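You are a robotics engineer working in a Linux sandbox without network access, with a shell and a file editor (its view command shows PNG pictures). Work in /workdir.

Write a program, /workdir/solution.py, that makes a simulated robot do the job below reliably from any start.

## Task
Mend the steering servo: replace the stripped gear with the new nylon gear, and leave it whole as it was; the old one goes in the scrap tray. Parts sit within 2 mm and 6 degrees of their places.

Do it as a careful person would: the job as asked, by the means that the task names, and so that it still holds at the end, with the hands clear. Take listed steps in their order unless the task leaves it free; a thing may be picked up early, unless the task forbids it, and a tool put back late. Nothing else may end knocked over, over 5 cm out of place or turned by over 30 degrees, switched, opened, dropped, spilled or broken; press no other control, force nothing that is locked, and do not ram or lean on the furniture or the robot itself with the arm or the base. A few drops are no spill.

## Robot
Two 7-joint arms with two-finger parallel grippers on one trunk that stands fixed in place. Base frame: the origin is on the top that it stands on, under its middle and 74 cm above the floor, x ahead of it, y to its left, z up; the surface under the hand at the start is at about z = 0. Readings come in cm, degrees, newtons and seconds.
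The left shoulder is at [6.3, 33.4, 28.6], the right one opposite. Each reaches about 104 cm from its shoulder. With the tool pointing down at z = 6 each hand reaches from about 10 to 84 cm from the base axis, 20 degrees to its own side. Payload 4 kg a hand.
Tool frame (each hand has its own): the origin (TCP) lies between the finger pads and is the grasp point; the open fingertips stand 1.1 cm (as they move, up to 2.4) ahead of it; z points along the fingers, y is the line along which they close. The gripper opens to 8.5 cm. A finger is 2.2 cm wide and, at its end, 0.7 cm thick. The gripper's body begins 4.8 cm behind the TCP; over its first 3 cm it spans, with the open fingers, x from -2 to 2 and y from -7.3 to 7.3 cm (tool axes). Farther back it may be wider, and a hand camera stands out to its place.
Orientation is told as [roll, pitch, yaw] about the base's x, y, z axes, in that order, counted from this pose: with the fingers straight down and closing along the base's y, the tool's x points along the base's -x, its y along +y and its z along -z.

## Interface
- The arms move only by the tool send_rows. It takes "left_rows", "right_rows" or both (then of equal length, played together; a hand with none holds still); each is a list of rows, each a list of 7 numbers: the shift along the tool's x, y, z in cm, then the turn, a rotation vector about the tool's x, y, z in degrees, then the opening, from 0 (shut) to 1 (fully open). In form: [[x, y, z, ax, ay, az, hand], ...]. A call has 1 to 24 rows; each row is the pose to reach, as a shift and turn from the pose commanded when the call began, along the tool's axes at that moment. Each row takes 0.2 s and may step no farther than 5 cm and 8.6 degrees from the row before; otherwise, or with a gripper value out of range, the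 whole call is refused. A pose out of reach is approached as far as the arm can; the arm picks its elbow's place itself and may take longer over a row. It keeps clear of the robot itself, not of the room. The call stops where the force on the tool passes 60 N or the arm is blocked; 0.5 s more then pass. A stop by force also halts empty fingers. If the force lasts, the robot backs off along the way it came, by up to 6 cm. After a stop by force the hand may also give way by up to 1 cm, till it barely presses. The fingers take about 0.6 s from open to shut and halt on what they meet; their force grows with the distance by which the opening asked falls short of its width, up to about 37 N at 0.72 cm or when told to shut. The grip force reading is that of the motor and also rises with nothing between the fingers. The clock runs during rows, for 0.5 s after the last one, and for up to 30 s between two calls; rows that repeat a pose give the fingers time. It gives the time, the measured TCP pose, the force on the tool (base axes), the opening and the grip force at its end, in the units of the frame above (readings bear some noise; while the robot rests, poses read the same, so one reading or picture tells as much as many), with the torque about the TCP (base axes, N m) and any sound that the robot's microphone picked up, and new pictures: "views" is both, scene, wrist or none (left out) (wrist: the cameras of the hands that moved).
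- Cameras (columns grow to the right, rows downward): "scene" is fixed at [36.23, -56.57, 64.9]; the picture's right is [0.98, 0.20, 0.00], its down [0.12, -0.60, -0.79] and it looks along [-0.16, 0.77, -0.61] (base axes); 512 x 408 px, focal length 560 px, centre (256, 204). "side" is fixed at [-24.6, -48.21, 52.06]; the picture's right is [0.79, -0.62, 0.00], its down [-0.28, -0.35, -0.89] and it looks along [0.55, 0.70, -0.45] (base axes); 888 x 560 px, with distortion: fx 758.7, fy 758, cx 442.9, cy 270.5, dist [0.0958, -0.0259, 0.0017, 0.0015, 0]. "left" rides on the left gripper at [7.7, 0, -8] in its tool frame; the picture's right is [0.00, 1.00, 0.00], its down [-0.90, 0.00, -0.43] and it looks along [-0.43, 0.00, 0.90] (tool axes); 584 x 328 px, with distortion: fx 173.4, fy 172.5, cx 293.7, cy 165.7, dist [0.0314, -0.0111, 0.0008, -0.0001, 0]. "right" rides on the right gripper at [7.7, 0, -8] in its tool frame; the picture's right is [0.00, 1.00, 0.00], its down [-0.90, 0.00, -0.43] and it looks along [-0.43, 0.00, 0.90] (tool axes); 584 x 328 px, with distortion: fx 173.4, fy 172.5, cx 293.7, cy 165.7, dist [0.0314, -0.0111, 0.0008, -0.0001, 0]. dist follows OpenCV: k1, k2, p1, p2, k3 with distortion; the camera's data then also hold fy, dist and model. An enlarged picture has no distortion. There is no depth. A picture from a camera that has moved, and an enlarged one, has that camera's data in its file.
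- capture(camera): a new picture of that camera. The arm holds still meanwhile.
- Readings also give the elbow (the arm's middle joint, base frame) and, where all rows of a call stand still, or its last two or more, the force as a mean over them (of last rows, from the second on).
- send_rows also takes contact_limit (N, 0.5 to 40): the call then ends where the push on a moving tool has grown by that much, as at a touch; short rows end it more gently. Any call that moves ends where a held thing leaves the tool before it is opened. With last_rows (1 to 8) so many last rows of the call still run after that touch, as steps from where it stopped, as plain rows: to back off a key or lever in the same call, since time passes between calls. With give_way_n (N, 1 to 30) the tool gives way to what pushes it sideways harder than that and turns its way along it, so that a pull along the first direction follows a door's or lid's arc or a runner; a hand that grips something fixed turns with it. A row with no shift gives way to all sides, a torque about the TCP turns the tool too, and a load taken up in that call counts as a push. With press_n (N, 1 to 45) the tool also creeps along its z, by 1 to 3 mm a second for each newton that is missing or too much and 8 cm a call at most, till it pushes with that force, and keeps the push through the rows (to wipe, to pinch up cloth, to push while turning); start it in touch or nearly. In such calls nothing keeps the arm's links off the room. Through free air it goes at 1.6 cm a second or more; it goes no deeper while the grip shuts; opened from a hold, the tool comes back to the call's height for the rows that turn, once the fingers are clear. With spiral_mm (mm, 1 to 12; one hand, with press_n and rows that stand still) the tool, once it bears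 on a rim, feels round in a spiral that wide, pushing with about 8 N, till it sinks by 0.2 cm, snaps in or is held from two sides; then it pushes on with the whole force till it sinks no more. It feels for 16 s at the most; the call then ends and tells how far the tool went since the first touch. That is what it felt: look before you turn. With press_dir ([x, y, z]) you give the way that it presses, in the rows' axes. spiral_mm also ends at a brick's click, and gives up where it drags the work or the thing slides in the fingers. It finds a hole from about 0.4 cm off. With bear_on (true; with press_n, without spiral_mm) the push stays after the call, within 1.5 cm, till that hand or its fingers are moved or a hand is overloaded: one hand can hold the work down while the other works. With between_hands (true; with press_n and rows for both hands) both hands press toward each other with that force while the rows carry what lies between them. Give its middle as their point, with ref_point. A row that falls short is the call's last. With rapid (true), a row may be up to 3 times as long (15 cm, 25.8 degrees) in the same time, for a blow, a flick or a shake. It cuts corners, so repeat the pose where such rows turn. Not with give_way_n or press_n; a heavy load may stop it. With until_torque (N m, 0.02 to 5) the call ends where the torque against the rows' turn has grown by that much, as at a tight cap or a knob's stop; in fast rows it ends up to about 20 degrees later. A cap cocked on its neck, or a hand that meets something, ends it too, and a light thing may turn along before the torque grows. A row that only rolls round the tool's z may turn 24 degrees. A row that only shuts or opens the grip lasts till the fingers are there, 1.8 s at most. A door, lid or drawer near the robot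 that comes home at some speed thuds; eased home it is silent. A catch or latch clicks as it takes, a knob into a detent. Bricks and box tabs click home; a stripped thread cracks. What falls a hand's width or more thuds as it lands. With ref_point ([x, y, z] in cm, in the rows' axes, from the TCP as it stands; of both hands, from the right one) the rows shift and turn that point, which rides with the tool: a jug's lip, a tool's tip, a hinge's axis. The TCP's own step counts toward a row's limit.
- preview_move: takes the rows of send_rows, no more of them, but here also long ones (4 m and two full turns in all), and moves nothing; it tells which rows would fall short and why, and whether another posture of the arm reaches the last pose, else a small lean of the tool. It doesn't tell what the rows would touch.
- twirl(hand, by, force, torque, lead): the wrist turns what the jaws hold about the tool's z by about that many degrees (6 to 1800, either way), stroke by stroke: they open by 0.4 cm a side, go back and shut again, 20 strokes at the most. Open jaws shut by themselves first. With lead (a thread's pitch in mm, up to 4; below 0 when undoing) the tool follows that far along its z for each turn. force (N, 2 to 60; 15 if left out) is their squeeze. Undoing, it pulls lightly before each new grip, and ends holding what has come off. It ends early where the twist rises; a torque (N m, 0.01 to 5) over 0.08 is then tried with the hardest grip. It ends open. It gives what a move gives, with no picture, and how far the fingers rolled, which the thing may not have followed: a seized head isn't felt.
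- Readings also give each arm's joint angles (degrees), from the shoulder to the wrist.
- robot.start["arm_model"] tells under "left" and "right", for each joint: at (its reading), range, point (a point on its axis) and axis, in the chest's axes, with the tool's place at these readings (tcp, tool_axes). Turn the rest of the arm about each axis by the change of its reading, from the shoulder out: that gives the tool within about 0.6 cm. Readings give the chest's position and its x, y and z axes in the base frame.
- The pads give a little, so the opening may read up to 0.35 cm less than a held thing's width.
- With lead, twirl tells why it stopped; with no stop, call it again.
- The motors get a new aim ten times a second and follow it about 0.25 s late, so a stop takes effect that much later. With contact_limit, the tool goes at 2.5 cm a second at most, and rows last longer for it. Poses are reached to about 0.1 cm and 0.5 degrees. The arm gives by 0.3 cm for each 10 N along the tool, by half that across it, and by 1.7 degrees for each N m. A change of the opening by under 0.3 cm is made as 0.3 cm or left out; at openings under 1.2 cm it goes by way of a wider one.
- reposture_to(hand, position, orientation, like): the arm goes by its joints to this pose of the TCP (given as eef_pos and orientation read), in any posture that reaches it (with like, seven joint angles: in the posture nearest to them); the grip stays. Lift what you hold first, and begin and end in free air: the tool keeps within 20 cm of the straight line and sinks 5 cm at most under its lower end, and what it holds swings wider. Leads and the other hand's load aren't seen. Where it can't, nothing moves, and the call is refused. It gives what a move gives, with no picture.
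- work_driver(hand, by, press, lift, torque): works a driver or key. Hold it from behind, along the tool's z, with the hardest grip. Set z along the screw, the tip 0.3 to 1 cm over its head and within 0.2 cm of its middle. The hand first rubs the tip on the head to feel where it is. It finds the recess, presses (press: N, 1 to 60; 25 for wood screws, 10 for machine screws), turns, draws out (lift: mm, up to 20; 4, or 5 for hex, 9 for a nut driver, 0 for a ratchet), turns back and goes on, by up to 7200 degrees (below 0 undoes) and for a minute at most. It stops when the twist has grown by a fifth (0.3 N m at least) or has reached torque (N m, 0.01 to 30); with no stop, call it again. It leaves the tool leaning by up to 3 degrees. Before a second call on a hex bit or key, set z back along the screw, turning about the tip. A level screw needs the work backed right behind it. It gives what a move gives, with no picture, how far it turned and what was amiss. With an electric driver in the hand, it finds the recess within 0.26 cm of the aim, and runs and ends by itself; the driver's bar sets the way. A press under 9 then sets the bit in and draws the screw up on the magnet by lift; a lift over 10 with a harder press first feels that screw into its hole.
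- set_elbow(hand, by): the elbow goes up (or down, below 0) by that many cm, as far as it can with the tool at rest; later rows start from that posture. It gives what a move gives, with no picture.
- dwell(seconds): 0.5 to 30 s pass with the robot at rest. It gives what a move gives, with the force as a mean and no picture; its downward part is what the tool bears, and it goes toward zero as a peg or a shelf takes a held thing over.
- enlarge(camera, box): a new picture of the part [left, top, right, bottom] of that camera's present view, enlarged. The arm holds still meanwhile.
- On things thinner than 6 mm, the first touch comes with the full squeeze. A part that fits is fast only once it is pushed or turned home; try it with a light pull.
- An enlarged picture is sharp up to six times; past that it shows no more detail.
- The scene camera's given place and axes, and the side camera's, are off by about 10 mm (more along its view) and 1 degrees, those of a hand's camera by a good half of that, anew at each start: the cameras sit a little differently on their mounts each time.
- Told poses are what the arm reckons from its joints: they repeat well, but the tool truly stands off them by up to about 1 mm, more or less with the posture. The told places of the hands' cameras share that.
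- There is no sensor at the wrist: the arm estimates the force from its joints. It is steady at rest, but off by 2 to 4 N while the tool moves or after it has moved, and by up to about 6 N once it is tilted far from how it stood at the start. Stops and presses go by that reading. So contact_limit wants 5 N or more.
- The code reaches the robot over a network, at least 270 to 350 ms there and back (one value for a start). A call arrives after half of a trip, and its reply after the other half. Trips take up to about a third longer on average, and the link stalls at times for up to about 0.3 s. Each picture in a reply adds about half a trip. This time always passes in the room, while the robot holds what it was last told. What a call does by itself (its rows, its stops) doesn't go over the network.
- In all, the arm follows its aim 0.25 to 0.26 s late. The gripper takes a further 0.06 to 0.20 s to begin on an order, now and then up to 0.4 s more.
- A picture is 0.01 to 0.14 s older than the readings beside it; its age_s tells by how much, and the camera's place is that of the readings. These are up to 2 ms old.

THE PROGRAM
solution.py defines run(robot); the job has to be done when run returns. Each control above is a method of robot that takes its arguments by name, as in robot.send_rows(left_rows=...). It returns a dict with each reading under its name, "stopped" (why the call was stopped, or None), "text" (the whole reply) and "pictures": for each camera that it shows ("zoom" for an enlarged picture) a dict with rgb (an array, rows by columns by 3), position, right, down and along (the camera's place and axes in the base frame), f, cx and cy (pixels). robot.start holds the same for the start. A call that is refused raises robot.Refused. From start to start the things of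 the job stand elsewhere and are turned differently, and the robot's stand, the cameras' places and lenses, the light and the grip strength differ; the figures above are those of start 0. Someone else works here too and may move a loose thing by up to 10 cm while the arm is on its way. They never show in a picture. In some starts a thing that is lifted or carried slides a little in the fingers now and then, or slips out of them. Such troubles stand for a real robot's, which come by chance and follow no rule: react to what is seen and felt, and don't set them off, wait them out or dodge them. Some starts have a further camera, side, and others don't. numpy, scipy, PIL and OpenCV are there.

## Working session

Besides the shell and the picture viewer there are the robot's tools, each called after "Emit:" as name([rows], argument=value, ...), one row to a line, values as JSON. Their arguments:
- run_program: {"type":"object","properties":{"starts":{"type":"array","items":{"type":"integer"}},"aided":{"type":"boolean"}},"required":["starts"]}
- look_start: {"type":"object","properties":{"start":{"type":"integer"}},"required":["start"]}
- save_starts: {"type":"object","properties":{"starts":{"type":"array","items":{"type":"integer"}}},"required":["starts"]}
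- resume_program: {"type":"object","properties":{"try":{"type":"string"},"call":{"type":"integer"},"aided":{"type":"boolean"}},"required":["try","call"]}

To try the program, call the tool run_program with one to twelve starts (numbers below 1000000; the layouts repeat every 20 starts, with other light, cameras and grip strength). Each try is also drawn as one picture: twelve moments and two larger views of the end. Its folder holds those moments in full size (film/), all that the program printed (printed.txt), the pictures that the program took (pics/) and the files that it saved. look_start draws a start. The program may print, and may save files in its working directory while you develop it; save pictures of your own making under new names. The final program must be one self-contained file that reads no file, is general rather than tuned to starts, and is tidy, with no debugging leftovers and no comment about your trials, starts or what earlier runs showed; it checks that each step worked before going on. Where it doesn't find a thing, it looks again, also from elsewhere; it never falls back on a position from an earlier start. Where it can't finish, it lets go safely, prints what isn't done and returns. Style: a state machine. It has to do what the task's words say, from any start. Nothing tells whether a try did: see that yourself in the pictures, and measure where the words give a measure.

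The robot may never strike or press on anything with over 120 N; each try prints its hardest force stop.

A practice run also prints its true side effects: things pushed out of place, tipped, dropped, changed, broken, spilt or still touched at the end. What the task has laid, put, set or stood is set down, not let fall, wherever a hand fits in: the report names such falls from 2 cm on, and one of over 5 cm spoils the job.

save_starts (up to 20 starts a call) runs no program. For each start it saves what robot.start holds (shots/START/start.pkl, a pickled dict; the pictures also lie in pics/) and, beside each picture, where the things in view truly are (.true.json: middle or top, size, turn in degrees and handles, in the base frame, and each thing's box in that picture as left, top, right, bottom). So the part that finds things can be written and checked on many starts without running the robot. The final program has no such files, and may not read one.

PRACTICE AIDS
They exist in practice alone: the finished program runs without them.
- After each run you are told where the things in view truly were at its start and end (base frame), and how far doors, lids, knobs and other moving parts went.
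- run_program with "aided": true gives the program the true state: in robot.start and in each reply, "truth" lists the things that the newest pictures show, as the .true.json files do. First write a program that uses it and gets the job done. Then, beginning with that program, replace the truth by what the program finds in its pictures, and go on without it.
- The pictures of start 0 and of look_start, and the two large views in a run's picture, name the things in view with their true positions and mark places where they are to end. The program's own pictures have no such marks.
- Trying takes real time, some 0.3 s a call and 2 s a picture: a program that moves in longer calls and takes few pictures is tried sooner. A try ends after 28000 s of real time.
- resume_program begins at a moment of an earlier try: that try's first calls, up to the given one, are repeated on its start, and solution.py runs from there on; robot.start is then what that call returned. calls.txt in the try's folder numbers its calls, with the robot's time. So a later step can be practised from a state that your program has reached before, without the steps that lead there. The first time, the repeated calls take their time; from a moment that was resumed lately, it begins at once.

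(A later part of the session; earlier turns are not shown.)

Emit:
run_program(starts=[119,120,121,122,123,124,125,127,128,131], aided=true)

```text
start 119: the program ran to its end; ended at 500 s after 343 calls; force stops 0; side effects: none; picture: runs/026_start119/film.png
truly, at the start (base frame, cm): steering servo middle [31.3, 14.5, 4.2], turned -138.0 degrees; nylon gear middle [19.0, 8.3, 1.9], turned -60.0 degrees; gear cover middle [31.5, 14.6, 6.5], turned -138.0 degrees; blue servo horn middle [30.1, 13.3, 8.5], turned -138.0 degrees; scrap tray top [27.7, -2.6, 1.5], turned -96.0 degrees; leaflet middle [51.6, -8.5, 13.3], turned -139.0 degrees; scrap tray middle [27.7, -2.6, 2.4], turned -96.0 degrees; repair board middle [30.1, 7.4, 1.4], turned -134.0 degrees; teal club t-shirt middle [69.5, 43.9, 4.3], its own corners (two of the hem, then the upper outer ends) [[77.9, 53.2, 0.9], [69.2, 41.3, 0.2], [69.0, 58.2, 0.3], [79.7, 45.3, 0.1]], the middle of its top edge [58.3, 36.7, 1.1], 13% lying open
truly, at the end (base frame, cm): steering servo middle [31.4, 14.3, 4.2], turned -137.0 degrees; nylon gear middle [31.4, 14.3, 6.3], turned -76.0 degrees; output gear middle [30.2, 13.1, 7.1], turned -134.0 degrees; gear cover middle [31.6, 14.4, 6.5], turned -137.0 degrees; blue servo horn middle [42.6, 2.1, 0.9], turned 21.0 degrees; stripped gear middle [27.7, -2.5, 2.3], turned 160.0 degrees; scrap tray top [27.7, -2.5, 1.5], turned -96.0 degrees
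DROP ('servo horn', 'servo')
CARRY: the servo horn left the fingers
PLAN: there is no way to move the servo horn
Not done: the servo horn is not in the servo

start 120: the program ran to its end; ended at 447 s after 336 calls; force stops 0; side effects: none; picture: runs/026_start120/film.png
truly, at the start (base frame, cm): steering servo middle [27.2, 9.8, 4.2], turned -100.0 degrees; nylon gear middle [23.6, -11.6, 1.9], turned -4.0 degrees; gear cover middle [27.3, 10.0, 6.5], turned -100.0 degrees; blue servo horn middle [26.9, 8.1, 8.5], turned -100.0 degrees; scrap tray top [14.4, -2.9, 1.1], turned -15.0 degrees; leaflet middle [50.9, 12.0, 13.3], turned -94.0 degrees; repair board middle [25.9, 6.4, 1.4], turned -86.0 degrees; scrap tray middle [14.3, -2.9, 2.0], turned -15.0 degrees; teal club t-shirt middle [28.1, 60.2, 4.3], its own corners (two of the hem, then the upper outer ends) [[27.4, 72.7, 0.9], [29.7, 58.2, 0.2], [17.6, 69.9, 0.3], [34.4, 68.4, 0.1]], the middle of its top edge [25.3, 47.2, 1.1], 13% lying open
truly, at the end (base frame, cm): steering servo middle [27.2, 9.8, 4.2], turned -100.0 degrees; brass gear middle [27.5, 11.4, 6.0], turned -100.0 degrees; nylon gear middle [23.6, -11.6, 1.9], turned -4.0 degrees; output gear middle [27.0, 8.1, 7.2], turned -100.0 degrees; gear cover middle [29.6, 9.8, 6.6], turned -117.0 degrees; blue servo horn middle [18.5, 16.8, 1.8], turned -89.0 degrees; stripped gear middle [27.2, 9.8, 6.3], turned -100.0 degrees; scrap tray top [13.7, -3.4, 1.1], turned -7.0 degrees; teal club t-shirt middle [28.1, 60.2, 4.3], its own corners (two of the hem, then the upper outer ends) [[27.4, 72.7, 0.9], [29.7, 58.2, 0.2], [17.6, 69.9, 0.3], [34.4, 68.4, 0.1]], the middle of its top edge [25.3, 47.2, 1.1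], 13% lying open
DROP ('gear cover', None)
CARRY: the gear cover left the fingers
APPROACH: the right hand did not get where it was sent
CALIBRATE: the views of the left camera do not agree
SEARCH: the servo is nowhere to be seen
Not done: the stripped gear is not in the scrap tray; the nylon gear is not in the servo; the gear cover is not in the servo; the servo horn is not in the servo

start 121: the program ran to its end; ended at 1855 s after 1376 calls; force stops 0; side effects: none; picture: runs/026_start121/film.png
truly, at the start (base frame, cm): steering servo middle [35.2, 24.0, 4.2], turned -164.0 degrees; nylon gear middle [20.5, 1.9, 1.9], turned 172.0 degrees; gear cover middle [35.4, 24.0, 6.5], turned -164.0 degrees; blue servo horn middle [33.6, 23.5, 8.5], turned -164.0 degrees; scrap tray top [7.1, 8.2, 1.5], turned -55.0 degrees; leaflet middle [44.6, 1.8, 13.3], turned -137.0 degrees; repair board middle [26.2, 16.6, 1.4], turned -132.0 degrees; teal club t-shirt middle [62.4, 51.0, 4.3], its own corners (two of the hem, then the upper outer ends) [[70.8, 60.3, 0.9], [62.2, 48.4, 0.2], [61.9, 65.3, 0.3], [72.7, 52.3, 0.1]], the middle of its top edge [51.2, 43.8, 1.1], 13% lying open; scrap tray middle [7.1, 8.2, 2.4], turned -55.0 degrees
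truly, at the end (base frame, cm): steering servo middle [35.2, 23.9, 4.2], turned -164.0 degrees; brass gear middle [36.8, 24.3, 6.0], turned -163.0 degrees; nylon gear middle [35.2, 23.9, 6.3], turned 166.0 degrees; output gear middle [33.6, 23.4, 7.1], turned -162.0 degrees; gear cover middle [26.3, 11.5, 2.9], turned -171.0 degrees; blue servo horn middle [23.2, 22.2, 1.8], turned -160.0 degrees; stripped gear middle [7.3, 8.2, 2.3], turned -139.0 degrees; scrap tray top [7.2, 8.2, 1.5], turned -55.0 degrees; repair board middle [26.3, 16.6, 1.4], turned -132.0 degrees; leaflet middle [44.6, 1.8, 13.3], turned -137.0 degrees; scrap tray middle [7.2, 8.2, 2.4], turned -55.0 degrees
DROP ('gear cover', None)
CARRY: the gear cover left the fingers
CHOOSE: too many attempts
Not done: the gear cover is not in the servo; the servo horn is not in the servo

start 122: the program ran to its end; ended at 409 s after 277 calls; force stops 0; side effects: none; picture: runs/026_start122/film.png
truly, at the start (base frame, cm): steering servo middle [39.9, 14.8, 4.2], turned -132.0 degrees; nylon gear middle [30.4, 4.8, 1.9], turned 139.0 degrees; gear cover middle [40.0, 14.9, 6.5], turned -132.0 degrees; blue servo horn middle [38.7, 13.5, 8.5], turned -132.0 degrees; scrap tray top [23.0, -3.4, 1.5], turned -162.0 degrees; leaflet middle [49.5, -11.4, 13.3], turned -137.0 degrees; teal club t-shirt middle [69.5, 43.9, 4.3], its own corners (two of the hem, then the upper outer ends) [[77.9, 53.2, 0.9], [69.2, 41.3, 0.2], [69.0, 58.2, 0.3], [79.7, 45.3, 0.1]], the middle of its top edge [58.3, 36.7, 1.1], 13% lying open; repair board middle [36.0, 10.3, 1.4], turned -129.0 degrees; scrap tray middle [23.0, -3.4, 2.4], turned -162.0 degrees
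truly, at the end (base frame, cm): steering servo middle [39.8, 14.8, 4.2], turned -132.0 degrees; nylon gear middle [39.8, 14.7, 6.3], turned 162.0 degrees; gear cover middle [39.9, 14.9, 6.5], turned -132.0 degrees; blue servo horn middle [38.7, 13.5, 8.5], turned -132.0 degrees; stripped gear middle [23.1, -3.4, 2.3], turned -81.0 degrees; scrap tray top [23.0, -3.4, 1.5], turned -162.0 degrees; repair board middle [36.0, 10.3, 1.4], turned -129.0 degrees; leaflet middle [49.5, -11.4, 13.3], turned -137.0 degrees; scrap tray middle [23.0, -3.4, 2.4], turned -162.0 degrees
DROP ('output gear', 'peg')
CARRY: the output gear left the fingers
The servo is mended.

start 123: the program ran to its end; ended at 480 s after 323 calls; force stops 0; side effects: none; picture: runs/026_start123/film.png
truly, at the start (base frame, cm): steering servo middle [27.1, -4.2, 4.2], turned -137.0 degrees; nylon gear middle [20.5, 4.1, 1.9], turned 103.0 degrees; gear cover middle [27.3, -4.1, 6.5], turned -137.0 degrees; blue servo horn middle [25.9, -5.4, 8.5], turned -137.0 degrees; scrap tray top [35.3, 6.8, 1.5], turned -150.0 degrees; leaflet middle [45.3, -14.7, 13.3], turned -139.0 degrees; scrap tray middle [35.3, 6.8, 2.4], turned -150.0 degrees; repair board middle [26.7, 0.1, 1.4], turned -132.0 degrees; teal club t-shirt middle [62.4, 36.8, 4.3], its own corners (two of the hem, then the upper outer ends) [[70.8, 46.1, 0.9], [62.2, 34.3, 0.2], [61.9, 51.2, 0.3], [72.7, 38.2, 0.1]], the middle of its top edge [51.2, 29.7, 1.1], 13% lying open
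truly, at the end (base frame, cm): steering servo middle [27.1, -4.2, 4.2], turned -136.0 degrees; nylon gear middle [27.1, -4.2, 6.3], turned 103.0 degrees; gear cover middle [27.3, -4.1, 6.5], turned -136.0 degrees; blue servo horn middle [25.9, -5.4, 8.5], turned -136.0 degrees; stripped gear middle [35.0, 6.9, 2.4], turned 118.0 degrees; scrap tray top [35.3, 6.9, 1.5], turned -150.0 degrees; repair board middle [26.8, 0.1, 1.4], turned -132.0 degrees; leaflet middle [45.3, -14.7, 13.3], turned -139.0 degrees; scrap tray middle [35.3, 6.9, 2.4], turned -150.0 degrees
DROP ('stripped gear', 'scrap tray')
CARRY: the stripped gear left the fingers
GRASP: the fingers met something on their way to the stripped gear
The servo is mended.

start 124: the program ran to its end; ended at 705 s after 439 calls; force stops 0; side effects: none; picture: runs/026_start124/film.png
truly, at the start (base frame, cm): steering servo middle [21.1, 9.0, 4.2], turned -152.0 degrees; nylon gear middle [11.9, -18.3, 1.9], turned 42.0 degrees; gear cover middle [21.3, 9.1, 6.5], turned -152.0 degrees; blue servo horn middle [19.6, 8.2, 8.5], turned -152.0 degrees; scrap tray top [24.1, -15.0, 1.5], turned -92.0 degrees; leaflet middle [47.7, 6.7, 13.3], turned -87.0 degrees; scrap tray middle [24.1, -15.0, 2.4], turned -92.0 degrees; repair board middle [20.2, 1.2, 1.4], turned -92.0 degrees
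truly, at the end (base frame, cm): steering servo middle [21.2, 9.0, 4.2], turned -152.0 degrees; nylon gear middle [21.1, 9.0, 6.3], turned 90.0 degrees; gear cover middle [21.3, 9.1, 6.5], turned -152.0 degrees; blue servo horn middle [19.7, 8.2, 8.5], turned -151.0 degrees; stripped gear middle [24.0, -14.9, 2.3], turned 179.0 degrees; scrap tray top [24.1, -14.9, 1.5], turned -92.0 degrees; repair board middle [20.2, 1.2, 1.4], turned -92.0 degrees; leaflet middle [47.7, 6.7, 13.3], turned -87.0 degrees; scrap tray middle [24.1, -14.9, 2.4], turned -92.0 degrees; teal club t-shirt middle [23.1, 55.2, 4.3], its own corners (two of the hem, then the upper outer ends) [[22.5, 67.7, 0.9], [24.7, 53.2, 0.2], [12.6, 64.9, 0.3], [29.4, 63.4, 0.1]], the middle of its top edge [20.3, 42.2, 1.1], 13% lying open
DROP ('nylon gear', 'servo')
CARRY: the nylon gear left the fingers
ALIGN: the nylon gear slid in the fingers
ALIGN: the nylon gear slid in the fingers
ALIGN: the nylon gear slid in the fingers
GRASP: something slipped out of the right hand
The servo is mended.

start 125: the program ran to its end; ended at 557 s after 355 calls; force stops 0; side effects: none; picture: runs/026_start125/film.png
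truly, at the start (base frame, cm): steering servo middle [32.1, 7.8, 4.2], turned -143.0 degrees; nylon gear middle [24.7, 12.2, 1.9], turned -45.0 degrees; gear cover middle [32.3, 8.0, 6.5], turned -143.0 degrees; blue servo horn middle [30.8, 6.8, 8.5], turned -143.0 degrees; scrap tray top [22.9, -4.1, 1.5], turned -66.0 degrees; leaflet middle [45.9, -8.2, 13.3], turned -133.0 degrees; teal club t-shirt middle [62.4, 43.9, 4.3], its own corners (two of the hem, then the upper outer ends) [[70.8, 53.2, 0.9], [62.2, 41.3, 0.2], [61.9, 58.2, 0.3], [72.7, 45.3, 0.1]], the middle of its top edge [51.2, 36.7, 1.1], 13% lying open; scrap tray middle [22.9, -4.1, 2.4], turned -66.0 degrees; repair board middle [29.4, 9.3, 1.4], turned -137.0 degrees
truly, at the end (base frame, cm): steering servo middle [32.1, 7.9, 4.2], turned -142.0 degrees; nylon gear middle [32.1, 7.9, 6.3], turned 7.0 degrees; gear cover middle [32.3, 8.0, 6.5], turned -142.0 degrees; blue servo horn middle [30.8, 6.8, 8.5], turned -142.0 degrees; stripped gear middle [22.8, -4.1, 2.3], turned -160.0 degrees; scrap tray top [22.9, -4.1, 1.5], turned -66.0 degrees; repair board middle [29.4, 9.3, 1.4], turned -137.0 degrees; leaflet middle [45.9, -8.2, 13.3], turned -133.0 degrees; scrap tray middle [22.9, -4.1, 2.4], turned -66.0 degrees
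DROP ('nylon gear', 'servo')
CARRY: the nylon gear left the fingers
The servo is mended.

start 127: the program ran to its end; ended at 452 s after 310 calls; force stops 0; side effects: none; picture: runs/026_start127/film.png
truly, at the start (base frame, cm): steering servo middle [32.2, 18.0, 4.2], turned -91.0 degrees; nylon gear middle [26.2, -12.3, 1.9], turned 162.0 degrees; gear cover middle [32.2, 18.2, 6.5], turned -91.0 degrees; blue servo horn middle [32.2, 16.3, 8.5], turned -91.0 degrees; scrap tray top [22.3, 4.3, 1.5], turned 66.0 degrees; leaflet middle [54.0, 6.2, 13.3], turned -86.0 degrees; teal club t-shirt middle [33.1, 55.2, 4.3], its own corners (two of the hem, then the upper outer ends) [[32.5, 67.7, 0.9], [34.7, 53.2, 0.2], [22.6, 64.9, 0.3], [39.4, 63.4, 0.1]], the middle of its top edge [30.3, 42.2, 1.1], 13% lying open; repair board middle [30.2, 6.7, 1.4], turned -88.0 degrees; scrap tray middle [22.3, 4.3, 2.4], turned 66.0 degrees
truly, at the end (base frame, cm): steering servo middle [32.1, 18.0, 4.2], turned -90.0 degrees; nylon gear middle [32.1, 17.9, 6.3], turned 120.0 degrees; gear cover middle [32.2, 18.2, 6.5], turned -90.0 degrees; blue servo horn middle [32.2, 16.3, 8.5], turned -45.0 degrees; stripped gear middle [22.2, 4.4, 2.3], turned -21.0 degrees; scrap tray top [22.3, 4.3, 1.5], turned 66.0 degrees; repair board middle [30.2, 6.7, 1.4], turned -88.0 degrees; scrap tray middle [22.3, 4.3, 2.4], turned 66.0 degrees; leaflet middle [54.0, 6.2, 13.3], turned -86.0 degrees; teal club t-shirt middle [33.1, 55.2, 4.3], its own corners (two of the hem, then the upper outer ends) [[32.5, 67.7, 0.9], [34.7, 53.2, 0.2], [22.6, 64.9, 0.3], [39.4, 63.4, 0.1]], the middle of its top edge [30.3, 42.2, 1.1], 13% lying open
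DROP ('servo horn', 'servo')
CARRY: the servo horn left the fingers
The servo is mended.

start 128: the program ran to its end; ended at 456 s after 297 calls; force stops 0; side effects: none; picture: runs/026_start128/film.png
truly, at the start (base frame, cm): steering servo middle [33.5, 20.2, 4.2], turned -138.0 degrees; nylon gear middle [19.6, 5.9, 0.9], turned -162.0 degrees; gear cover middle [33.6, 20.3, 6.5], turned -138.0 degrees; blue servo horn middle [32.2, 19.1, 8.5], turned -138.0 degrees; scrap tray top [33.0, 6.5, 1.5], turned -172.0 degrees; scrap tray middle [33.0, 6.5, 2.4], turned -172.0 degrees; repair board middle [31.4, 11.6, 1.4], turned -102.0 degrees; leaflet middle [58.4, 16.7, 13.3], turned -92.0 degrees; teal club t-shirt middle [33.2, 65.2, 4.3], its own corners (two of the hem, then the upper outer ends) [[32.5, 77.7, 0.9], [34.8, 63.2, 0.2], [22.6, 74.9, 0.3], [39.4, 73.4, 0.1]], the middle of its top edge [30.3, 52.2, 1.1], 13% lying open
truly, at the end (base frame, cm): steering servo middle [33.4, 19.9, 4.2], turned -138.0 degrees; nylon gear middle [33.4, 19.9, 6.3], turned -107.0 degrees; gear cover middle [33.6, 20.0, 6.5], turned -138.0 degrees; blue servo horn middle [32.2, 18.8, 8.5], turned -138.0 degrees; stripped gear middle [33.0, 6.4, 2.3], turned -80.0 degrees; scrap tray top [33.0, 6.5, 1.5], turned -172.0 degrees; repair board middle [31.5, 11.6, 1.4], turned -102.0 degrees; scrap tray middle [33.0, 6.5, 2.4], turned -172.0 degrees; leaflet middle [58.4, 16.7, 13.3], turned -92.0 degrees
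truly, parts that move: green card mailer right front ear turns from 90 (shut) to 0 (open) degrees: -0 at the start, -0 to -0 on the way, -0 at the end; green card mailer front wall turns from 90 (shut) to 0 (open) degrees: 0 at the start, 0 to 0 on the way, 0 at the end; green card mailer left front ear turns from 90 (shut) to 0 (open) degrees: -0 at the start, -0 to -0 on the way, -0 at the end
CARRY: the spot on the board is not free
DROP ('output gear', 'servo')
CARRY: the output gear left the fingers
The servo is mended.

start 131: the program ran to its end; ended at 520 s after 349 calls; force stops 0; side effects: none; picture: runs/026_start131/film.png
truly, at the start (base frame, cm): steering servo middle [35.3, 10.5, 4.2], turned -126.0 degrees; nylon gear middle [44.6, 8.3, 1.9], turned -176.0 degrees; gear cover middle [35.4, 10.7, 6.5], turned -126.0 degrees; blue servo horn middle [34.3, 9.1, 8.5], turned -126.0 degrees; scrap tray top [27.2, -5.1, 1.5], turned 39.0 degrees; leaflet middle [49.6, -11.3, 13.3], turned -136.0 degrees; scrap tray middle [27.2, -5.1, 2.4], turned 39.0 degrees; repair board middle [33.9, 9.1, 1.4], turned -128.0 degrees; teal club t-shirt middle [69.5, 43.9, 4.3], its own corners (two of the hem, then the upper outer ends) [[77.9, 53.2, 0.9], [69.2, 41.3, 0.2], [69.0, 58.2, 0.3], [79.7, 45.3, 0.1]], the middle of its top edge [58.3, 36.7, 1.1], 13% lying open
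truly, at the end (base frame, cm): steering servo middle [35.3, 10.4, 4.2], turned -126.0 degrees; nylon gear middle [35.3, 10.4, 6.3], turned -157.0 degrees; gear cover middle [35.4, 10.6, 6.5], turned -126.0 degrees; blue servo horn middle [34.3, 9.1, 8.5], turned -127.0 degrees; stripped gear middle [27.4, -5.1, 2.3], turned -60.0 degrees; scrap tray top [27.2, -5.1, 1.5], turned 39.0 degrees; repair board middle [33.9, 9.1, 1.4], turned -128.0 degrees; scrap tray middle [27.2, -5.1, 2.4], turned 39.0 degrees; leaflet middle [49.6, -11.3, 13.3], turned -136.0 degrees
DROP ('gear cover', 'servo')
CARRY: the gear cover left the fingers
The servo is mended.
```

```bash
cd /workdir && awk '/^DROP/{f=1} f' runs/026_start119/log.txt | cut -c1-200 | grep -v "n=3 \|mount" | head -50; echo; awk '/^DROP/{f=1} f' runs/026_start120/log.txt | cut -c1-250 | head -60
```

```text
DROP ('servo horn', 'servo')
 397.8 CARRY right servo horn -> servo
CARRY: the servo horn left the fingers
 397.8 RECOVER right servo horn -> servo
      TRUE steering servo [31.4, 14.3, 4.2] -137.0 0; nylon gear [31.4, 14.3, 6.3] -76.0 0; output gear [30.2, 13.1, 7.1] -134.0 0; gear cover [31.6, 14.4, 6.5] -137.0 0; blue servo horn [42.6, 2.1, 0
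 399.4 SEARCH right servo horn -> servo
      L064 n=235 share 0.53 [25.37 12.78  2.21] yaw 105.9 tilt 79.4 (1.4s)
      L065 n=94 share 0.61 [30.96 15.75  3.2 ] yaw -124.1 tilt 85.0 (0.6s)
      L066 n=47 share 0.57 [30.57 16.52  2.2 ] yaw -122.2 tilt 83.7 (0.8s)
      L067 n=94 share 0.58 [27.9  15.77  3.36] yaw 33.9 tilt 94.9 (0.9s)
      L068 n=47 share 0.62 [30.56 10.47  2.17] yaw 24.5 tilt 75.2 (0.8s)
      L069 n=47 share 0.42 [30.72 -0.67  2.32] yaw 74.3 tilt 83.7 (1.1s)
         servo horn in scrap tray: [ 2.18 -2.64  1.11] yaw -9.3 tilt 83.9 
 436.3 PLAN right servo horn -> servo
      grasp [31.13 -0.68  3.99] yaw 179.3 tilt 35.0 berth [36.81  6.04  2.19] yaw 115.0 tilt 78.0 goal [37.    6.19  3.92] yaw -140.0 tilt 40.7 lift 0.0 (1.5s)
 436.3 APPROACH right servo horn -> None
      L070 n=60 share 0.68 [27.36 -1.62  1.1 ] yaw 173.7 tilt 0.0 (0.3s)
      L071 n=1 share 0.68 [27.36 -1.62  1.1 ] yaw 173.7 tilt 0.0 (0.1s)
      L072 n=1 share 0.29 [26.73  2.12  2.25] yaw 158.0 tilt 84.5 (0.7s)
      L073 n=94 share 0.43 [27.64  0.59  2.6 ] yaw -178.9 tilt 82.6 (1.2s)
         servo horn in scrap tray: [-0.05 -2.22  1.57] yaw 7.4 tilt 82.6 
 449.3 PLAN right servo horn -> servo
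 449.3 SWAP right servo horn -> servo
   0.0 CALIBRATE left servo horn -> servo
      unreachable [31.45 14.36 14.  ] yaw -106.5 tilt 0.0
      unreachable [31.45 14.36 14.  ] yaw -126.5 tilt 0.0
      unreachable [31.45 14.36 14.  ] yaw -156.5 tilt 0.0
 488.4 PLAN left servo horn -> servo
 488.4 SWAP left servo horn -> servo
 458.3 PLAN right servo horn -> servo
 458.3 SWAP right servo horn -> servo
 497.5 PLAN left servo horn -> servo
PLAN: there is no way to move the servo horn
 497.5 ABANDON left servo horn -> servo
      TRUE steering servo [31.4, 14.3, 4.2] -137.0 0; nylon gear [31.4, 14.3, 6.3] -76.0 0; output gear [30.2, 13.1, 7.1] -134.0 0; gear cover [31.6, 14.4, 6.5] -137.0 0; blue servo horn [42.6, 2.1, 0
 497.5 WITHDRAW left servo horn -> servo
 497.5 REPORT left servo horn -> servo
Not done: the servo horn is not in the servo

DROP ('gear cover', None)
 137.3 CARRY right gear cover -> None
CARRY: the gear cover left the fingers
 137.3 RECOVER right gear cover -> None
      TRUE steering servo [27.2, 9.8, 4.2] -100.0 0; brass gear [27.5, 11.4, 6.0] -100.0 0; nylon gear [23.6, -11.6, 1.9] -4.0 0; output gear [27.0, 8.1, 7.2] -100.0 3; gear cover [29.5, 9.9, 6.6] -123.0 51; blue servo horn [18.6, 16.8, 1.8] -89.0 0;
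 137.3 SEARCH right gear cover -> None
      L018 n=360 share 0.50 [28.53 13.22  2.71] yaw 171.3 tilt 89.8 (0.8s)
      L019 n=1080 share 0.63 [31.1   7.94  2.86] yaw -116.4 tilt 85.6 (2.1s)
 151.7 PLAN right gear cover -> None
      grasp [30.08  8.66  3.48] yaw -30.6 tilt 14.6 berth [29.44 21.86  2.85] yaw -130.0 tilt 90.0 goal [28.48 22.66  3.14] yaw -40.0 tilt 9.6 lift 0.0 (0.7s)
 151.7 APPROACH right gear cover -> None
      L020 n=1 share 0.50 [31.47  7.83  3.1 ] yaw -110.9 tilt 85.2 (0.1s)
 162.3 PLAN right gear cover -> None
      grasp [30.37  8.35  3.46] yaw -24.6 tilt 14.4 berth [29.44 21.86  2.85] yaw -130.0 tilt 90.0 goal [28.48 22.66  3.14] yaw -40.0 tilt 9.1 lift 0.0 (0.5s)
 162.3 APPROACH right gear cover -> None
      L021 n=1 share 0.51 [31.49  8.07  3.07] yaw -113.1 tilt 83.8 (0.1s)
      send  at [30.62  8.66  7.55] err [0.19 0.12 0.24] F [2.9 0.1 6. ] w 8.57 
      send  at [30.61  8.7   7.51] err [0.18 0.16 0.2 ] F [5.2 1.5 9.4] w 8.61 
APPROACH: the right hand did not get where it was sent
 170.3 RECOVER right gear cover -> None
      TRUE steering servo [27.2, 9.8, 4.1] -100.0 0; brass gear [27.5, 11.4, 5.9] -100.0 0; nylon gear [23.6, -11.6, 1.9] -4.0 0; output gear [27.0, 8.1, 7.0] -100.0 2; gear cover [29.6, 9.9, 6.5] -118.0 60; blue servo horn [18.6, 16.8, 1.7] -89.0 0;
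 176.1 PLAN right gear cover -> None
 176.1 SWAP right gear cover -> None
   6.3 CALIBRATE left gear cover -> None
      L022 n=3 share 0.47 [26.65 10.01  1.77] yaw -99.9 tilt 0.4 (0.2s)
      mount [ 0.   -0.29  0.61] [-0.36 -0.05 -0.02] [26.8  10.04  1.1 ] yaw -100.1 tilt 0.0 misfit 0.001
      L023 n=3 share 0.41 [26.81  9.62  1.2 ] yaw -100.0 tilt 0.4 (0.2s)
      L024 n=3 share 0.40 [27.05  9.53  0.86] yaw -100.2 tilt 0.9 (0.1s)
      L025 n=3 share 0.39 [27.56  9.7   1.24] yaw -100.0 tilt 1.6 (0.1s)
      L026 n=3 share 0.34 [27.66  9.98  0.94] yaw -99.2 tilt 0.3 (0.1s)
CALIBRATE: the views of the left camera do not agree
 221.4 RECOVER left gear cover -> None
      TRUE steering servo [27.2, 9.8, 4.2] -100.0 0; brass gear [27.5, 11.4, 6.0] -100.0 0; nylon gear [23.6, -11.6, 1.9] -4.0 0; output gear [27.0, 8.1, 7.2] -100.0 2; gear cover [29.6, 9.8, 6.6] -117.0 61; blue servo horn [18.5, 16.8, 1.8] -89.0 0;
 221.4 SEARCH left servo -> None
      L027 n=60 share 0.28 [27.32 10.01  1.29] yaw -113.5 tilt 1.8 (0.5s)
      L028 n=60 share 0.29 [27.75  9.73  1.04] yaw -99.6 tilt 5.3 (0.5s)
      L029 n=60 share 0.18 [ 5.   40.48  1.2 ] yaw -105.2 tilt 3.8 (0.4s)
      unreachable [42.83 -1.77 20.  ] yaw -133.3 tilt 0.0
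      L030 n=60 share 0.19 [40.75 -2.44  1.18] yaw 95.4 tilt 2.9 (0.4s)
      L031 n=60 share 0.20 [29.16  6.55  1.26] yaw 171.0 tilt 4.4 (0.5s)
      unreachable [-1.25  0.1  20.  ] yaw 148.4 tilt 0.0
      unreachable [-1.25  0.1  20.  ] yaw 168.4 tilt 0.0
      unreachable [-1.25  0.1  20.  ] yaw 108.4 tilt 0.0
      unreachable [-1.25  0.1  20.  ] yaw -161.6 tilt 0.0
      unreachable [-1.25  0.1  20.  ] yaw 78.4 tilt 0.0
      unreachable [-1.25  0.1  20.  ] yaw 48.4 tilt 0.0
      unreachable [-4.75  6.16 20.  ] yaw 139.2 tilt 0.0
      L032 n=60 share 0.24 [-4.94  1.4   1.07] yaw 0.3 tilt 3.5 (0.4s)
      unreachable [ 0.7  46.84 20.  ] yaw 0.0 tilt 0.0
      L033 n=60 share 0.20 [ 2.84 41.73  1.12] yaw -176.6 tilt 5.2 (0.4s)
      unreachable [21.8  15.83 28.  ] yaw 62.7 tilt 0.0
      unreachable [21.8  15.83 28.  ] yaw 42.7 tilt 0.0
      unreachable [21.8  15.83 28.  ] yaw 102.7 tilt 0.0
      unreachable [21.8  15.83 28.  ] yaw 12.7 tilt 0.0
      unreachable [21.8  15.83 28.  ] yaw 132.7 tilt 0.0
      L034 n=60 share 0.29 [27.3   9.71  1.13] yaw -98.6 tilt 2.3 (0.5s)
      L035 n=60 share 0.11 [-3.78 40.43  1.05] yaw 152.9 tilt 2.1 (0.4s)
      unreachable [-1.45 -2.78 20.  ] yaw 109.1 tilt 0.0
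      unreachable [-1.45 -2.78 20.  ] yaw 139.0 tilt 0.0
      unreachable [-1.45 -2.78 20.  ] yaw 79.0 tilt 0.0
```

```bash
cd /workdir && awk '/^DROP/{f=1} f' runs/026_start121/log.txt | awk '/gear cover ->/{g=1} g' | awk '/PLAN right gear cover/{h=1} h' | cut -c1-200 | head -75
```

```text
 321.3 PLAN right gear cover -> servo
      grasp [31.33 10.59  3.24] yaw -81.5 tilt 1.8 berth [26.07 12.64  2.85] yaw 10.0 tilt 90.0 goal [26.3  11.37  3.14] yaw -80.0 tilt 0.6 lift 0.0 (2.8s)
 321.3 APPROACH right gear cover -> None
      L053 n=1 share 0.62 [31.19 11.87  2.74] yaw 9.8 tilt 92.7 (0.1s)
      L054 n=1 share 0.58 [31.15 11.92  2.88] yaw 9.5 tilt 93.4 (0.1s)
 334.9 GRASP right gear cover -> None
      send {'contact_limit': 6.0} at [31.34 10.67  3.15] err [ 0.01  0.01 -0.03] F [-1.4 -0.8  0.5] w 8.53 
 347.6 CARRY right gear cover -> None
      L055 n=1 share 0.50 [26.6   9.6  17.76] yaw 13.2 tilt 88.5 (0.1s)
         gear cover in hand: [-1.25 -0.02 -0.44] yaw 93.4 tilt 89.4 [-3.47 89.35  0.  ]
 350.6 ALIGN right gear cover -> None
      L056 n=1 share 0.52 [26.1  12.61  5.83] yaw 7.4 tilt 89.8 (0.1s)
         gear cover in hand: [-1.2   0.   -0.48] yaw 90.3 tilt 89.2 [-0.8  89.22  0.  ]
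 356.8 LAY right gear cover -> None
      send {'contact_limit': 6.0} at [26.24 11.43  3.67] err [-0.02 -0.04 -0.02] F [-2.7 -1.1 -0.2] w 8.0 
      send {'contact_limit': 6.0} at [26.25 11.48  3.29] err [-0.01  0.01  2.  ] F [-1.7 -1.8  1.2] w 8.0 ["stopped in row 7 (right hand): the force on the tool changed by as much as was asked; the co
 362.9 RELEASE right gear cover -> None
      L057 n=1 share 0.59 [26.17 12.7   2.83] yaw 8.3 tilt 92.2 (0.1s)
 368.1 PLAN right gear cover -> servo
      unreachable [18.08  2.42  4.01] yaw 20.0 tilt 50.2
      unreachable [18.12  2.35  4.01] yaw 40.0 tilt 50.2
      unreachable [18.18  2.3   4.01] yaw 60.0 tilt 50.2
      unreachable [18.26  2.28  4.01] yaw 80.0 tilt 50.2
      grasp [26.37 11.44  3.13] yaw -81.2 tilt 0.5 berth [26.07 12.64  2.85] yaw 10.0 tilt 90.0 goal [26.29 11.37  3.14] yaw -80.0 tilt 2.2 lift 0.0 (4.9s)
 368.1 APPROACH right gear cover -> None
      L058 n=1 share 0.56 [26.23 12.66  2.74] yaw 7.8 tilt 92.9 (0.1s)
      L059 n=1 share 0.51 [26.19 12.7   2.86] yaw 9.4 tilt 93.6 (0.1s)
 384.4 GRASP right gear cover -> None
      send {'contact_limit': 6.0} at [26.38 11.48  3.14] err [-0.02  0.03  0.  ] F [-1.4 -1.9 -0.1] w 8.53 
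 397.2 CARRY right gear cover -> None
      L060 n=1 share 0.48 [26.62  9.56 17.87] yaw 14.6 tilt 88.4 (0.1s)
         gear cover in hand: [-1.24  0.04 -0.39] yaw 95.1 tilt 90.7 [-4.1  90.58  0.  ]
 400.2 ALIGN right gear cover -> None
      L061 n=1 share 0.51 [26.1  12.57  5.83] yaw 7.9 tilt 89.8 (0.1s)
         gear cover in hand: [-1.15  0.1  -0.39] yaw 92.9 tilt 90.4 [-2.05 90.4   0.  ]
 406.4 LAY right gear cover -> None
      send {'contact_limit': 6.0} at [26.15 11.54  3.66] err [ 0.    0.03 -0.02] F [-0.9  0.   0.2] w 8.0 
      send {'contact_limit': 6.0} at [26.14 11.5   3.26] err [-0.01 -0.01  1.98] F [-0.2 -2.3  1.5] w 8.0 ["stopped in row 8 (right hand): the force on the tool changed by as much as was asked; the co
 412.3 RELEASE right gear cover -> None
      L062 n=1 share 0.60 [26.02 12.72  2.84] yaw 7.8 tilt 92.3 (0.1s)
 417.5 PLAN right gear cover -> servo
      unreachable [18.08  2.42  4.01] yaw 20.0 tilt 50.3
      unreachable [18.12  2.35  4.01] yaw 40.0 tilt 50.3
      unreachable [18.18  2.3   4.01] yaw 60.0 tilt 50.3
      unreachable [18.25  2.27  4.01] yaw 80.0 tilt 50.3
      grasp [26.21 11.46  3.13] yaw -81.6 tilt 0.5 berth [26.07 12.64  2.85] yaw 10.0 tilt 90.0 goal [26.29 11.37  3.14] yaw -80.0 tilt 2.3 lift 0.0 (4.8s)
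 417.5 APPROACH right gear cover -> None
      L063 n=1 share 0.57 [26.02 12.67  2.72] yaw 7.4 tilt 92.8 (0.1s)
      L064 n=1 share 0.51 [26.01 12.71  2.84] yaw 7.9 tilt 93.8 (0.1s)
 432.1 GRASP right gear cover -> None
      send {'contact_limit': 6.0} at [26.16 11.48  3.17] err [-0.02 -0.01  0.02] F [-1.5 -1.  -0.5] w 8.53 
 444.8 CARRY right gear cover -> None
      L065 n=1 share 0.50 [26.61  9.55 17.82] yaw 14.9 tilt 88.1 (0.1s)
         gear cover in hand: [-1.25 -0.01 -0.37] yaw 95.2 tilt 89.9 [-4.26 89.78  0.  ]
 447.9 ALIGN right gear cover -> None
      L066 n=1 share 0.53 [26.19 12.61  5.77] yaw 8.1 tilt 89.9 (0.1s)
         gear cover in hand: [-1.17  0.07 -0.39] yaw 93.1 tilt 89.5 [-2.37 89.49  0.  ]
 454.0 LAY right gear cover -> None
      send {'contact_limit': 6.0} at [26.17 11.44  3.68] err [ 0.   -0.03  0.03] F [-1.  -0.6  0.2] w 8.0 
      send {'contact_limit': 6.0} at [26.2  11.48  3.24] err [0.03 0.01 1.99] F [-2.  -0.5  0.2] w 8.0 ["stopped in row 8 (right hand): the force on the tool changed by as much as was asked; the comma
 459.9 RELEASE right gear cover -> None
      L067 n=1 share 0.60 [26.09 12.64  2.72] yaw 7.8 tilt 92.7 (0.1s)
 465.1 PLAN right gear cover -> servo
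      unreachable [18.09  2.42  4.  ] yaw 20.0 tilt 50.7
      unreachable [18.12  2.36  4.  ] yaw 40.0 tilt 50.7
      unreachable [18.18  2.31  4.  ] yaw 60.0 tilt 50.7
      unreachable [18.26  2.28  4.  ] yaw 80.0 tilt 50.7
      grasp [26.26 11.42  3.12] yaw -81.9 tilt 0.3 berth [26.07 12.64  2.85] yaw 10.0 tilt 90.0 goal [26.29 11.38  3.14] yaw -80.0 tilt 2.7 lift 0.0 (4.7s)
 465.1 APPROACH right gear cover -> None
      L068 n=1 share 0.62 [26.07 12.68  2.78] yaw 8.0 tilt 92.4 (0.1s)
      L069 n=1 share 0.55 [26.07 12.63  2.82] yaw 7.9 tilt 91.8 (0.1s)
 479.6 GRASP right gear cover -> None
      send {'contact_limit': 6.0} at [26.26 11.39  3.07] err [ 0.02  0.02 -0.03] F [-1.1 -1.2  0.1] w 8.53 
 492.4 CARRY right gear cover -> None
      L070 n=1 share 0.54 [26.67  9.57 17.85] yaw 11.0 tilt 89.5 (0.1s)
```

```bash
cd /workdir && wc -l src/*.py && cat build.sh && cat src/00_head.py src/10_geometry.py src/20_shapes.py
```

```text
   17 src/00_head.py
  151 src/10_geometry.py
   95 src/20_shapes.py
  191 src/25_models.py
  310 src/30_vision.py
  194 src/40_hand.py
  354 src/50_bench.py
  483 src/60_machine.py
 1795 total
#!/bin/bash
cd /workdir
if [ "$1" = final ]; then cat src/*.py > solution.py
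elif [ "$1" = drop ]; then cat src/*.py dev/debug.py dev/drop.py > solution.py; [ -n "$2" ] && echo "_ONLY = [$2]" >> solution.py
else cat src/*.py dev/debug.py > solution.py; fi
python -c "import ast;ast.parse(open('/workdir/solution.py').read())" && wc -l solution.py
"""Mend the steering servo: swap its stripped gear for the nylon one and close it again.

Every thing is found by fitting the edges of its model to pictures from a hand camera.
A state machine then moves one part at a time, and looks after each move to see that
the part is where it should be.  Lengths are in cm, angles in degrees, forces in N.
"""

from copy import copy
from dataclasses import dataclass
from enum import Enum, auto
from itertools import product

import cv2
import numpy as np
from scipy.optimize import least_squares, linprog
from scipy.spatial.transform import Rotation

# ---------------------------------------------------------------------------
# Geometry
# ---------------------------------------------------------------------------

UP = np.array([0.0, 0.0, 1.0])
POINTING_DOWN = np.diag([-1.0, 1.0, -1.0])


def vec(*values):
    return np.array(values, float)


def norm(v):
    return np.linalg.norm(v, axis=-1)


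def unit(v):
    return v / np.maximum(norm(v), 1e-9)[..., None]


def wrap(angle, period=360.0):
    return (angle + period / 2) % period - period / 2


def heading(angle):
    a = np.radians(angle)
    return np.stack([np.cos(a), np.sin(a), 0.0 * a], -1)


def bearing(v):
    return np.degrees(np.arctan2(v[1], v[0]))


def turn(rotation_vector):
    return Rotation.from_rotvec(rotation_vector, degrees=True).as_matrix()


def turn_vector(matrix):
    return Rotation.from_matrix(matrix).as_rotvec(degrees=True)


def least_turn(start, end):
    """The rotation vector that takes one direction to the other."""
    hinge = np.cross(start, end)
    angle = np.degrees(np.arctan2(norm(hinge), start @ end))
    return (unit(hinge) if norm(hinge) > 1e-8 else vec(1, 0, 0)) * angle


def at_height(point, z):
    return vec(point[0], point[1], z)


class Pose:
    """A rigid placement.  Its rotation is a yaw about z followed by a lean."""

    def __init__(self, pos=(0, 0, 0), rot=None):
        self.pos = np.array(pos, float)
        self.rot = np.eye(3) if rot is None else rot

    @classmethod
    def of(cls, pos, yaw=0.0, lean=(0, 0, 0)):
        return cls(pos, turn(lean) @ turn(yaw * UP))

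    def __matmul__(self, other):
        return Pose(self.out(other.pos), self.rot @ other.rot)

    def inverse(self):
        return Pose(-self.pos @ self.rot, self.rot.T)

    def out(self, points):
        return np.asarray(points, float) @ self.rot.T + self.pos

    def into(self, points):
        return (np.asarray(points, float) - self.pos) @ self.rot

    def shifted(self, shift):
        return Pose(self.pos + shift, self.rot)

    def spun(self, angle):
        return Pose(self.pos, self.rot @ turn(angle * UP))

    def swung(self, rotation_vector, pivot):
        rot = turn(rotation_vector)
        return Pose(pivot + rot @ (self.pos - pivot), rot @ self.rot)

    def angle_to(self, other):
        return norm(turn_vector(self.rot.T @ other.rot))

    @property
    def axis(self):
        return self.rot[:, 2]

    @property
    def tilt(self):
        return np.degrees(np.arccos(np.clip(self.axis[2], -1, 1)))

    @property
    def lean(self):
        return least_turn(UP, self.axis)

    @property
    def yaw(self):
        return bearing((turn(-self.lean) @ self.rot)[:, 0])

    @property
    def upright(self):
        return Pose.of(self.pos, self.yaw)


class Block:
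    """An upright box, or with one half width a cylinder, in some frame."""

    def __init__(self, half, low, high, centre=(0, 0)):
        self.round = np.isscalar(half)
        self.half = vec(*np.broadcast_to(half, 2), (high - low) / 2)
        self.centre = vec(*centre, (high + low) / 2)

    def shifted(self, shift):
        block = Block(self.half[0] if self.round else self.half[:2], -self.half[2], self.half[2])
        block.centre = self.centre + shift
        return block

    def corners(self):
        """Points along the rims of the bottom and of the top."""
        rim = heading(np.arange(0, 360, 15 if self.round else 45))
        rim = rim if self.round else np.round(rim)
        return self.centre + self.half * np.vstack([rim - UP, rim + UP])

    def distance(self, points):
        q = np.abs(points - self.centre)
        if self.round:
            q = np.stack([norm(q[..., :2]), q[..., 2]], -1) - self.half[1:]
        else:
            q = q - self.half
        return norm(np.maximum(q, 0)) + np.minimum(q.max(-1), 0)

    def hides(self, points, eye):
        """Which of the lines from the points to the eye pass through the block."""
        start, way = points - self.centre, eye - points
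        way = np.where(np.abs(way) < 1e-9, 1e-9, way)
        a, b = (-self.half - start) / way, (self.half - start) / way
        enter = np.maximum(np.minimum(a, b).max(-1), 0)
        leave = np.minimum(np.maximum(a, b).min(-1), 1)
        hit = enter < leave
        if self.round:
            s, w = start[:, :2], way[:, :2]
            nearest = np.minimum(np.maximum(-(s * w).sum(-1) / (w * w).sum(-1), enter), leave)
            hit &= norm(s + nearest[:, None] * w) < self.half[0]
        return hit


class Shape:
    """The edges of a part as sample points, and the blocks that make up its body.

    A sample has a point, a direction, the normals of the two faces that meet there,
    a radius if the edge is rounded and shows only as a silhouette, and the least
    cosine between a face's normal and the line of sight at which it shows.
    """

    def __init__(self, *blocks):
        self.blocks = list(blocks)
        self.samples = np.zeros((0, 14))

    def plus(self, other=None, shift=(0, 0, 0)):
        """A copy, to which another shape may be joined."""
        other = other or Shape()
        shape = Shape(*self.blocks, *(block.shifted(shift) for block in other.blocks))
        shape.samples = np.vstack([self.samples, other.samples + np.pad(shift, (0, 11))])
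        return shape

    def edge(self, points, direction, face_a, face_b, radius=0.0, least=0.02):
        columns = np.broadcast_arrays(points, direction, face_a, face_b)
        rows = np.hstack([*columns, np.full((len(points), 2), (radius, least))])
        self.samples = np.vstack([self.samples, rows])
        return self

    def ring(self, radius, z, centre=(0, 0), facing=1, count=48):
        out = heading((np.arange(count) + 0.5) * 360 / count)
        return self.edge(vec(*centre, z) + radius * out, np.cross(UP, out), facing * UP, out)

    def line(self, start, end, face_a, face_b, radius=0.0, step=0.25):
        start, end = vec(*start), vec(*end)
        count = max(1, int(norm(end - start) / step + 0.5))
        share = (np.arange(count) + 0.5) / count
        return self.edge(start + share[:, None] * (end - start), unit(end - start),
                         face_a, face_b, radius)

    def rod(self, radius, low, high, centre=(0, 0), step=0.1):
        for side in (1, -1):
            ends = [(*centre, low), (*centre, high)][::side]
            self.line(*ends, np.zeros(3), np.zeros(3), radius, step)
        return self

    def teeth(self, count, root, tip, z, facing=1, widths=(0.25, 0.25), phase=0.0, centre=(0, 0)):
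        """The outline of a toothed face; from behind, only the tips of the teeth show."""
        land, gap = widths[0] / 2, widths[1] / 2
        share = vec(gap - 0.5, -land, land, 0.5 - gap, 0.5 + gap)
        angles = (np.arange(count)[:, None] + share) * 360 / count + phase
        corners = heading(angles) * vec(root, tip, tip, root, root)[:, None] + vec(*centre, z)
        for k in range(4):
            along = unit(corners[:, k + 1] - corners[:, k])
            flank, least = (np.cross(along, UP), 0.02) if k == 1 else (facing * UP, 0.25)
            self.edge((corners[:, k] + corners[:, k + 1]) / 2, along, facing * UP, flank, 0.0, least)
        return self

    def ridges(self, count, radius, low, high):
        """The stripes that a ring of teeth shows from the side."""
        out = heading(np.arange(count) * 360 / count)
        for z in np.linspace(low, high, 4)[1:-1]:
            self.edge(radius * out + z * UP, UP, out, out, 0.0, 0.8)
        return self

    def box(self, half, low, high, radius, centre=(0, 0), step=0.25, foot=True):
        """A box whose top and upright edges are rounded."""
        middle = vec(*centre, 0)
        reach = vec(*half, 0) - radius * vec(1, 1, 0)
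        for angle in range(0, 360, 90):
            out, along = heading(angle), heading(angle + 90.0)
            start, end = middle + reach * (out - along), middle + reach * (out + along)
            top, rim = (high - radius) * UP, low * UP + radius * out
            self.line(start + top, end + top, UP, out, radius, step)
            if foot:
                self.line(start + rim, end + rim, -UP, out, 0.0, step)
                self.line(end + low * UP, end + top, out, along, radius, step)
        return self

    def seen(self, pose, view, cover=()):
        """The visible samples: their points and directions in the part's frame."""
        point, direction, face_a, face_b = (self.samples[:, k:k + 3] for k in (0, 3, 6, 9))
        radius, least = self.samples[:, 12:].T
        eye = pose.into(view.pose.pos)
        ray = unit(eye - point)
        front_a, front_b = (ray * face_a).sum(1) > least, (ray * face_b).sum(1) > least
        rod = norm(face_a) == 0
        shows = np.where(radius > 0, (front_a != front_b) | rod, front_a | front_b)
        across = unit(np.cross(direction, ray))
        side = np.where((across * (face_a + face_b)).sum(1) < 0, -1.0, 1.0)
        point = point + (radius * side)[:, None] * across
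        index = np.flatnonzero(shows)
        point, direction, ray = point[index], direction[index], ray[index]
        keep = view.clear(pose.out(point), cover)
        for block in self.blocks:
            keep &= ~block.hides(point + 0.06 * ray, eye)
        return point[keep], direction[keep], index[keep]
```

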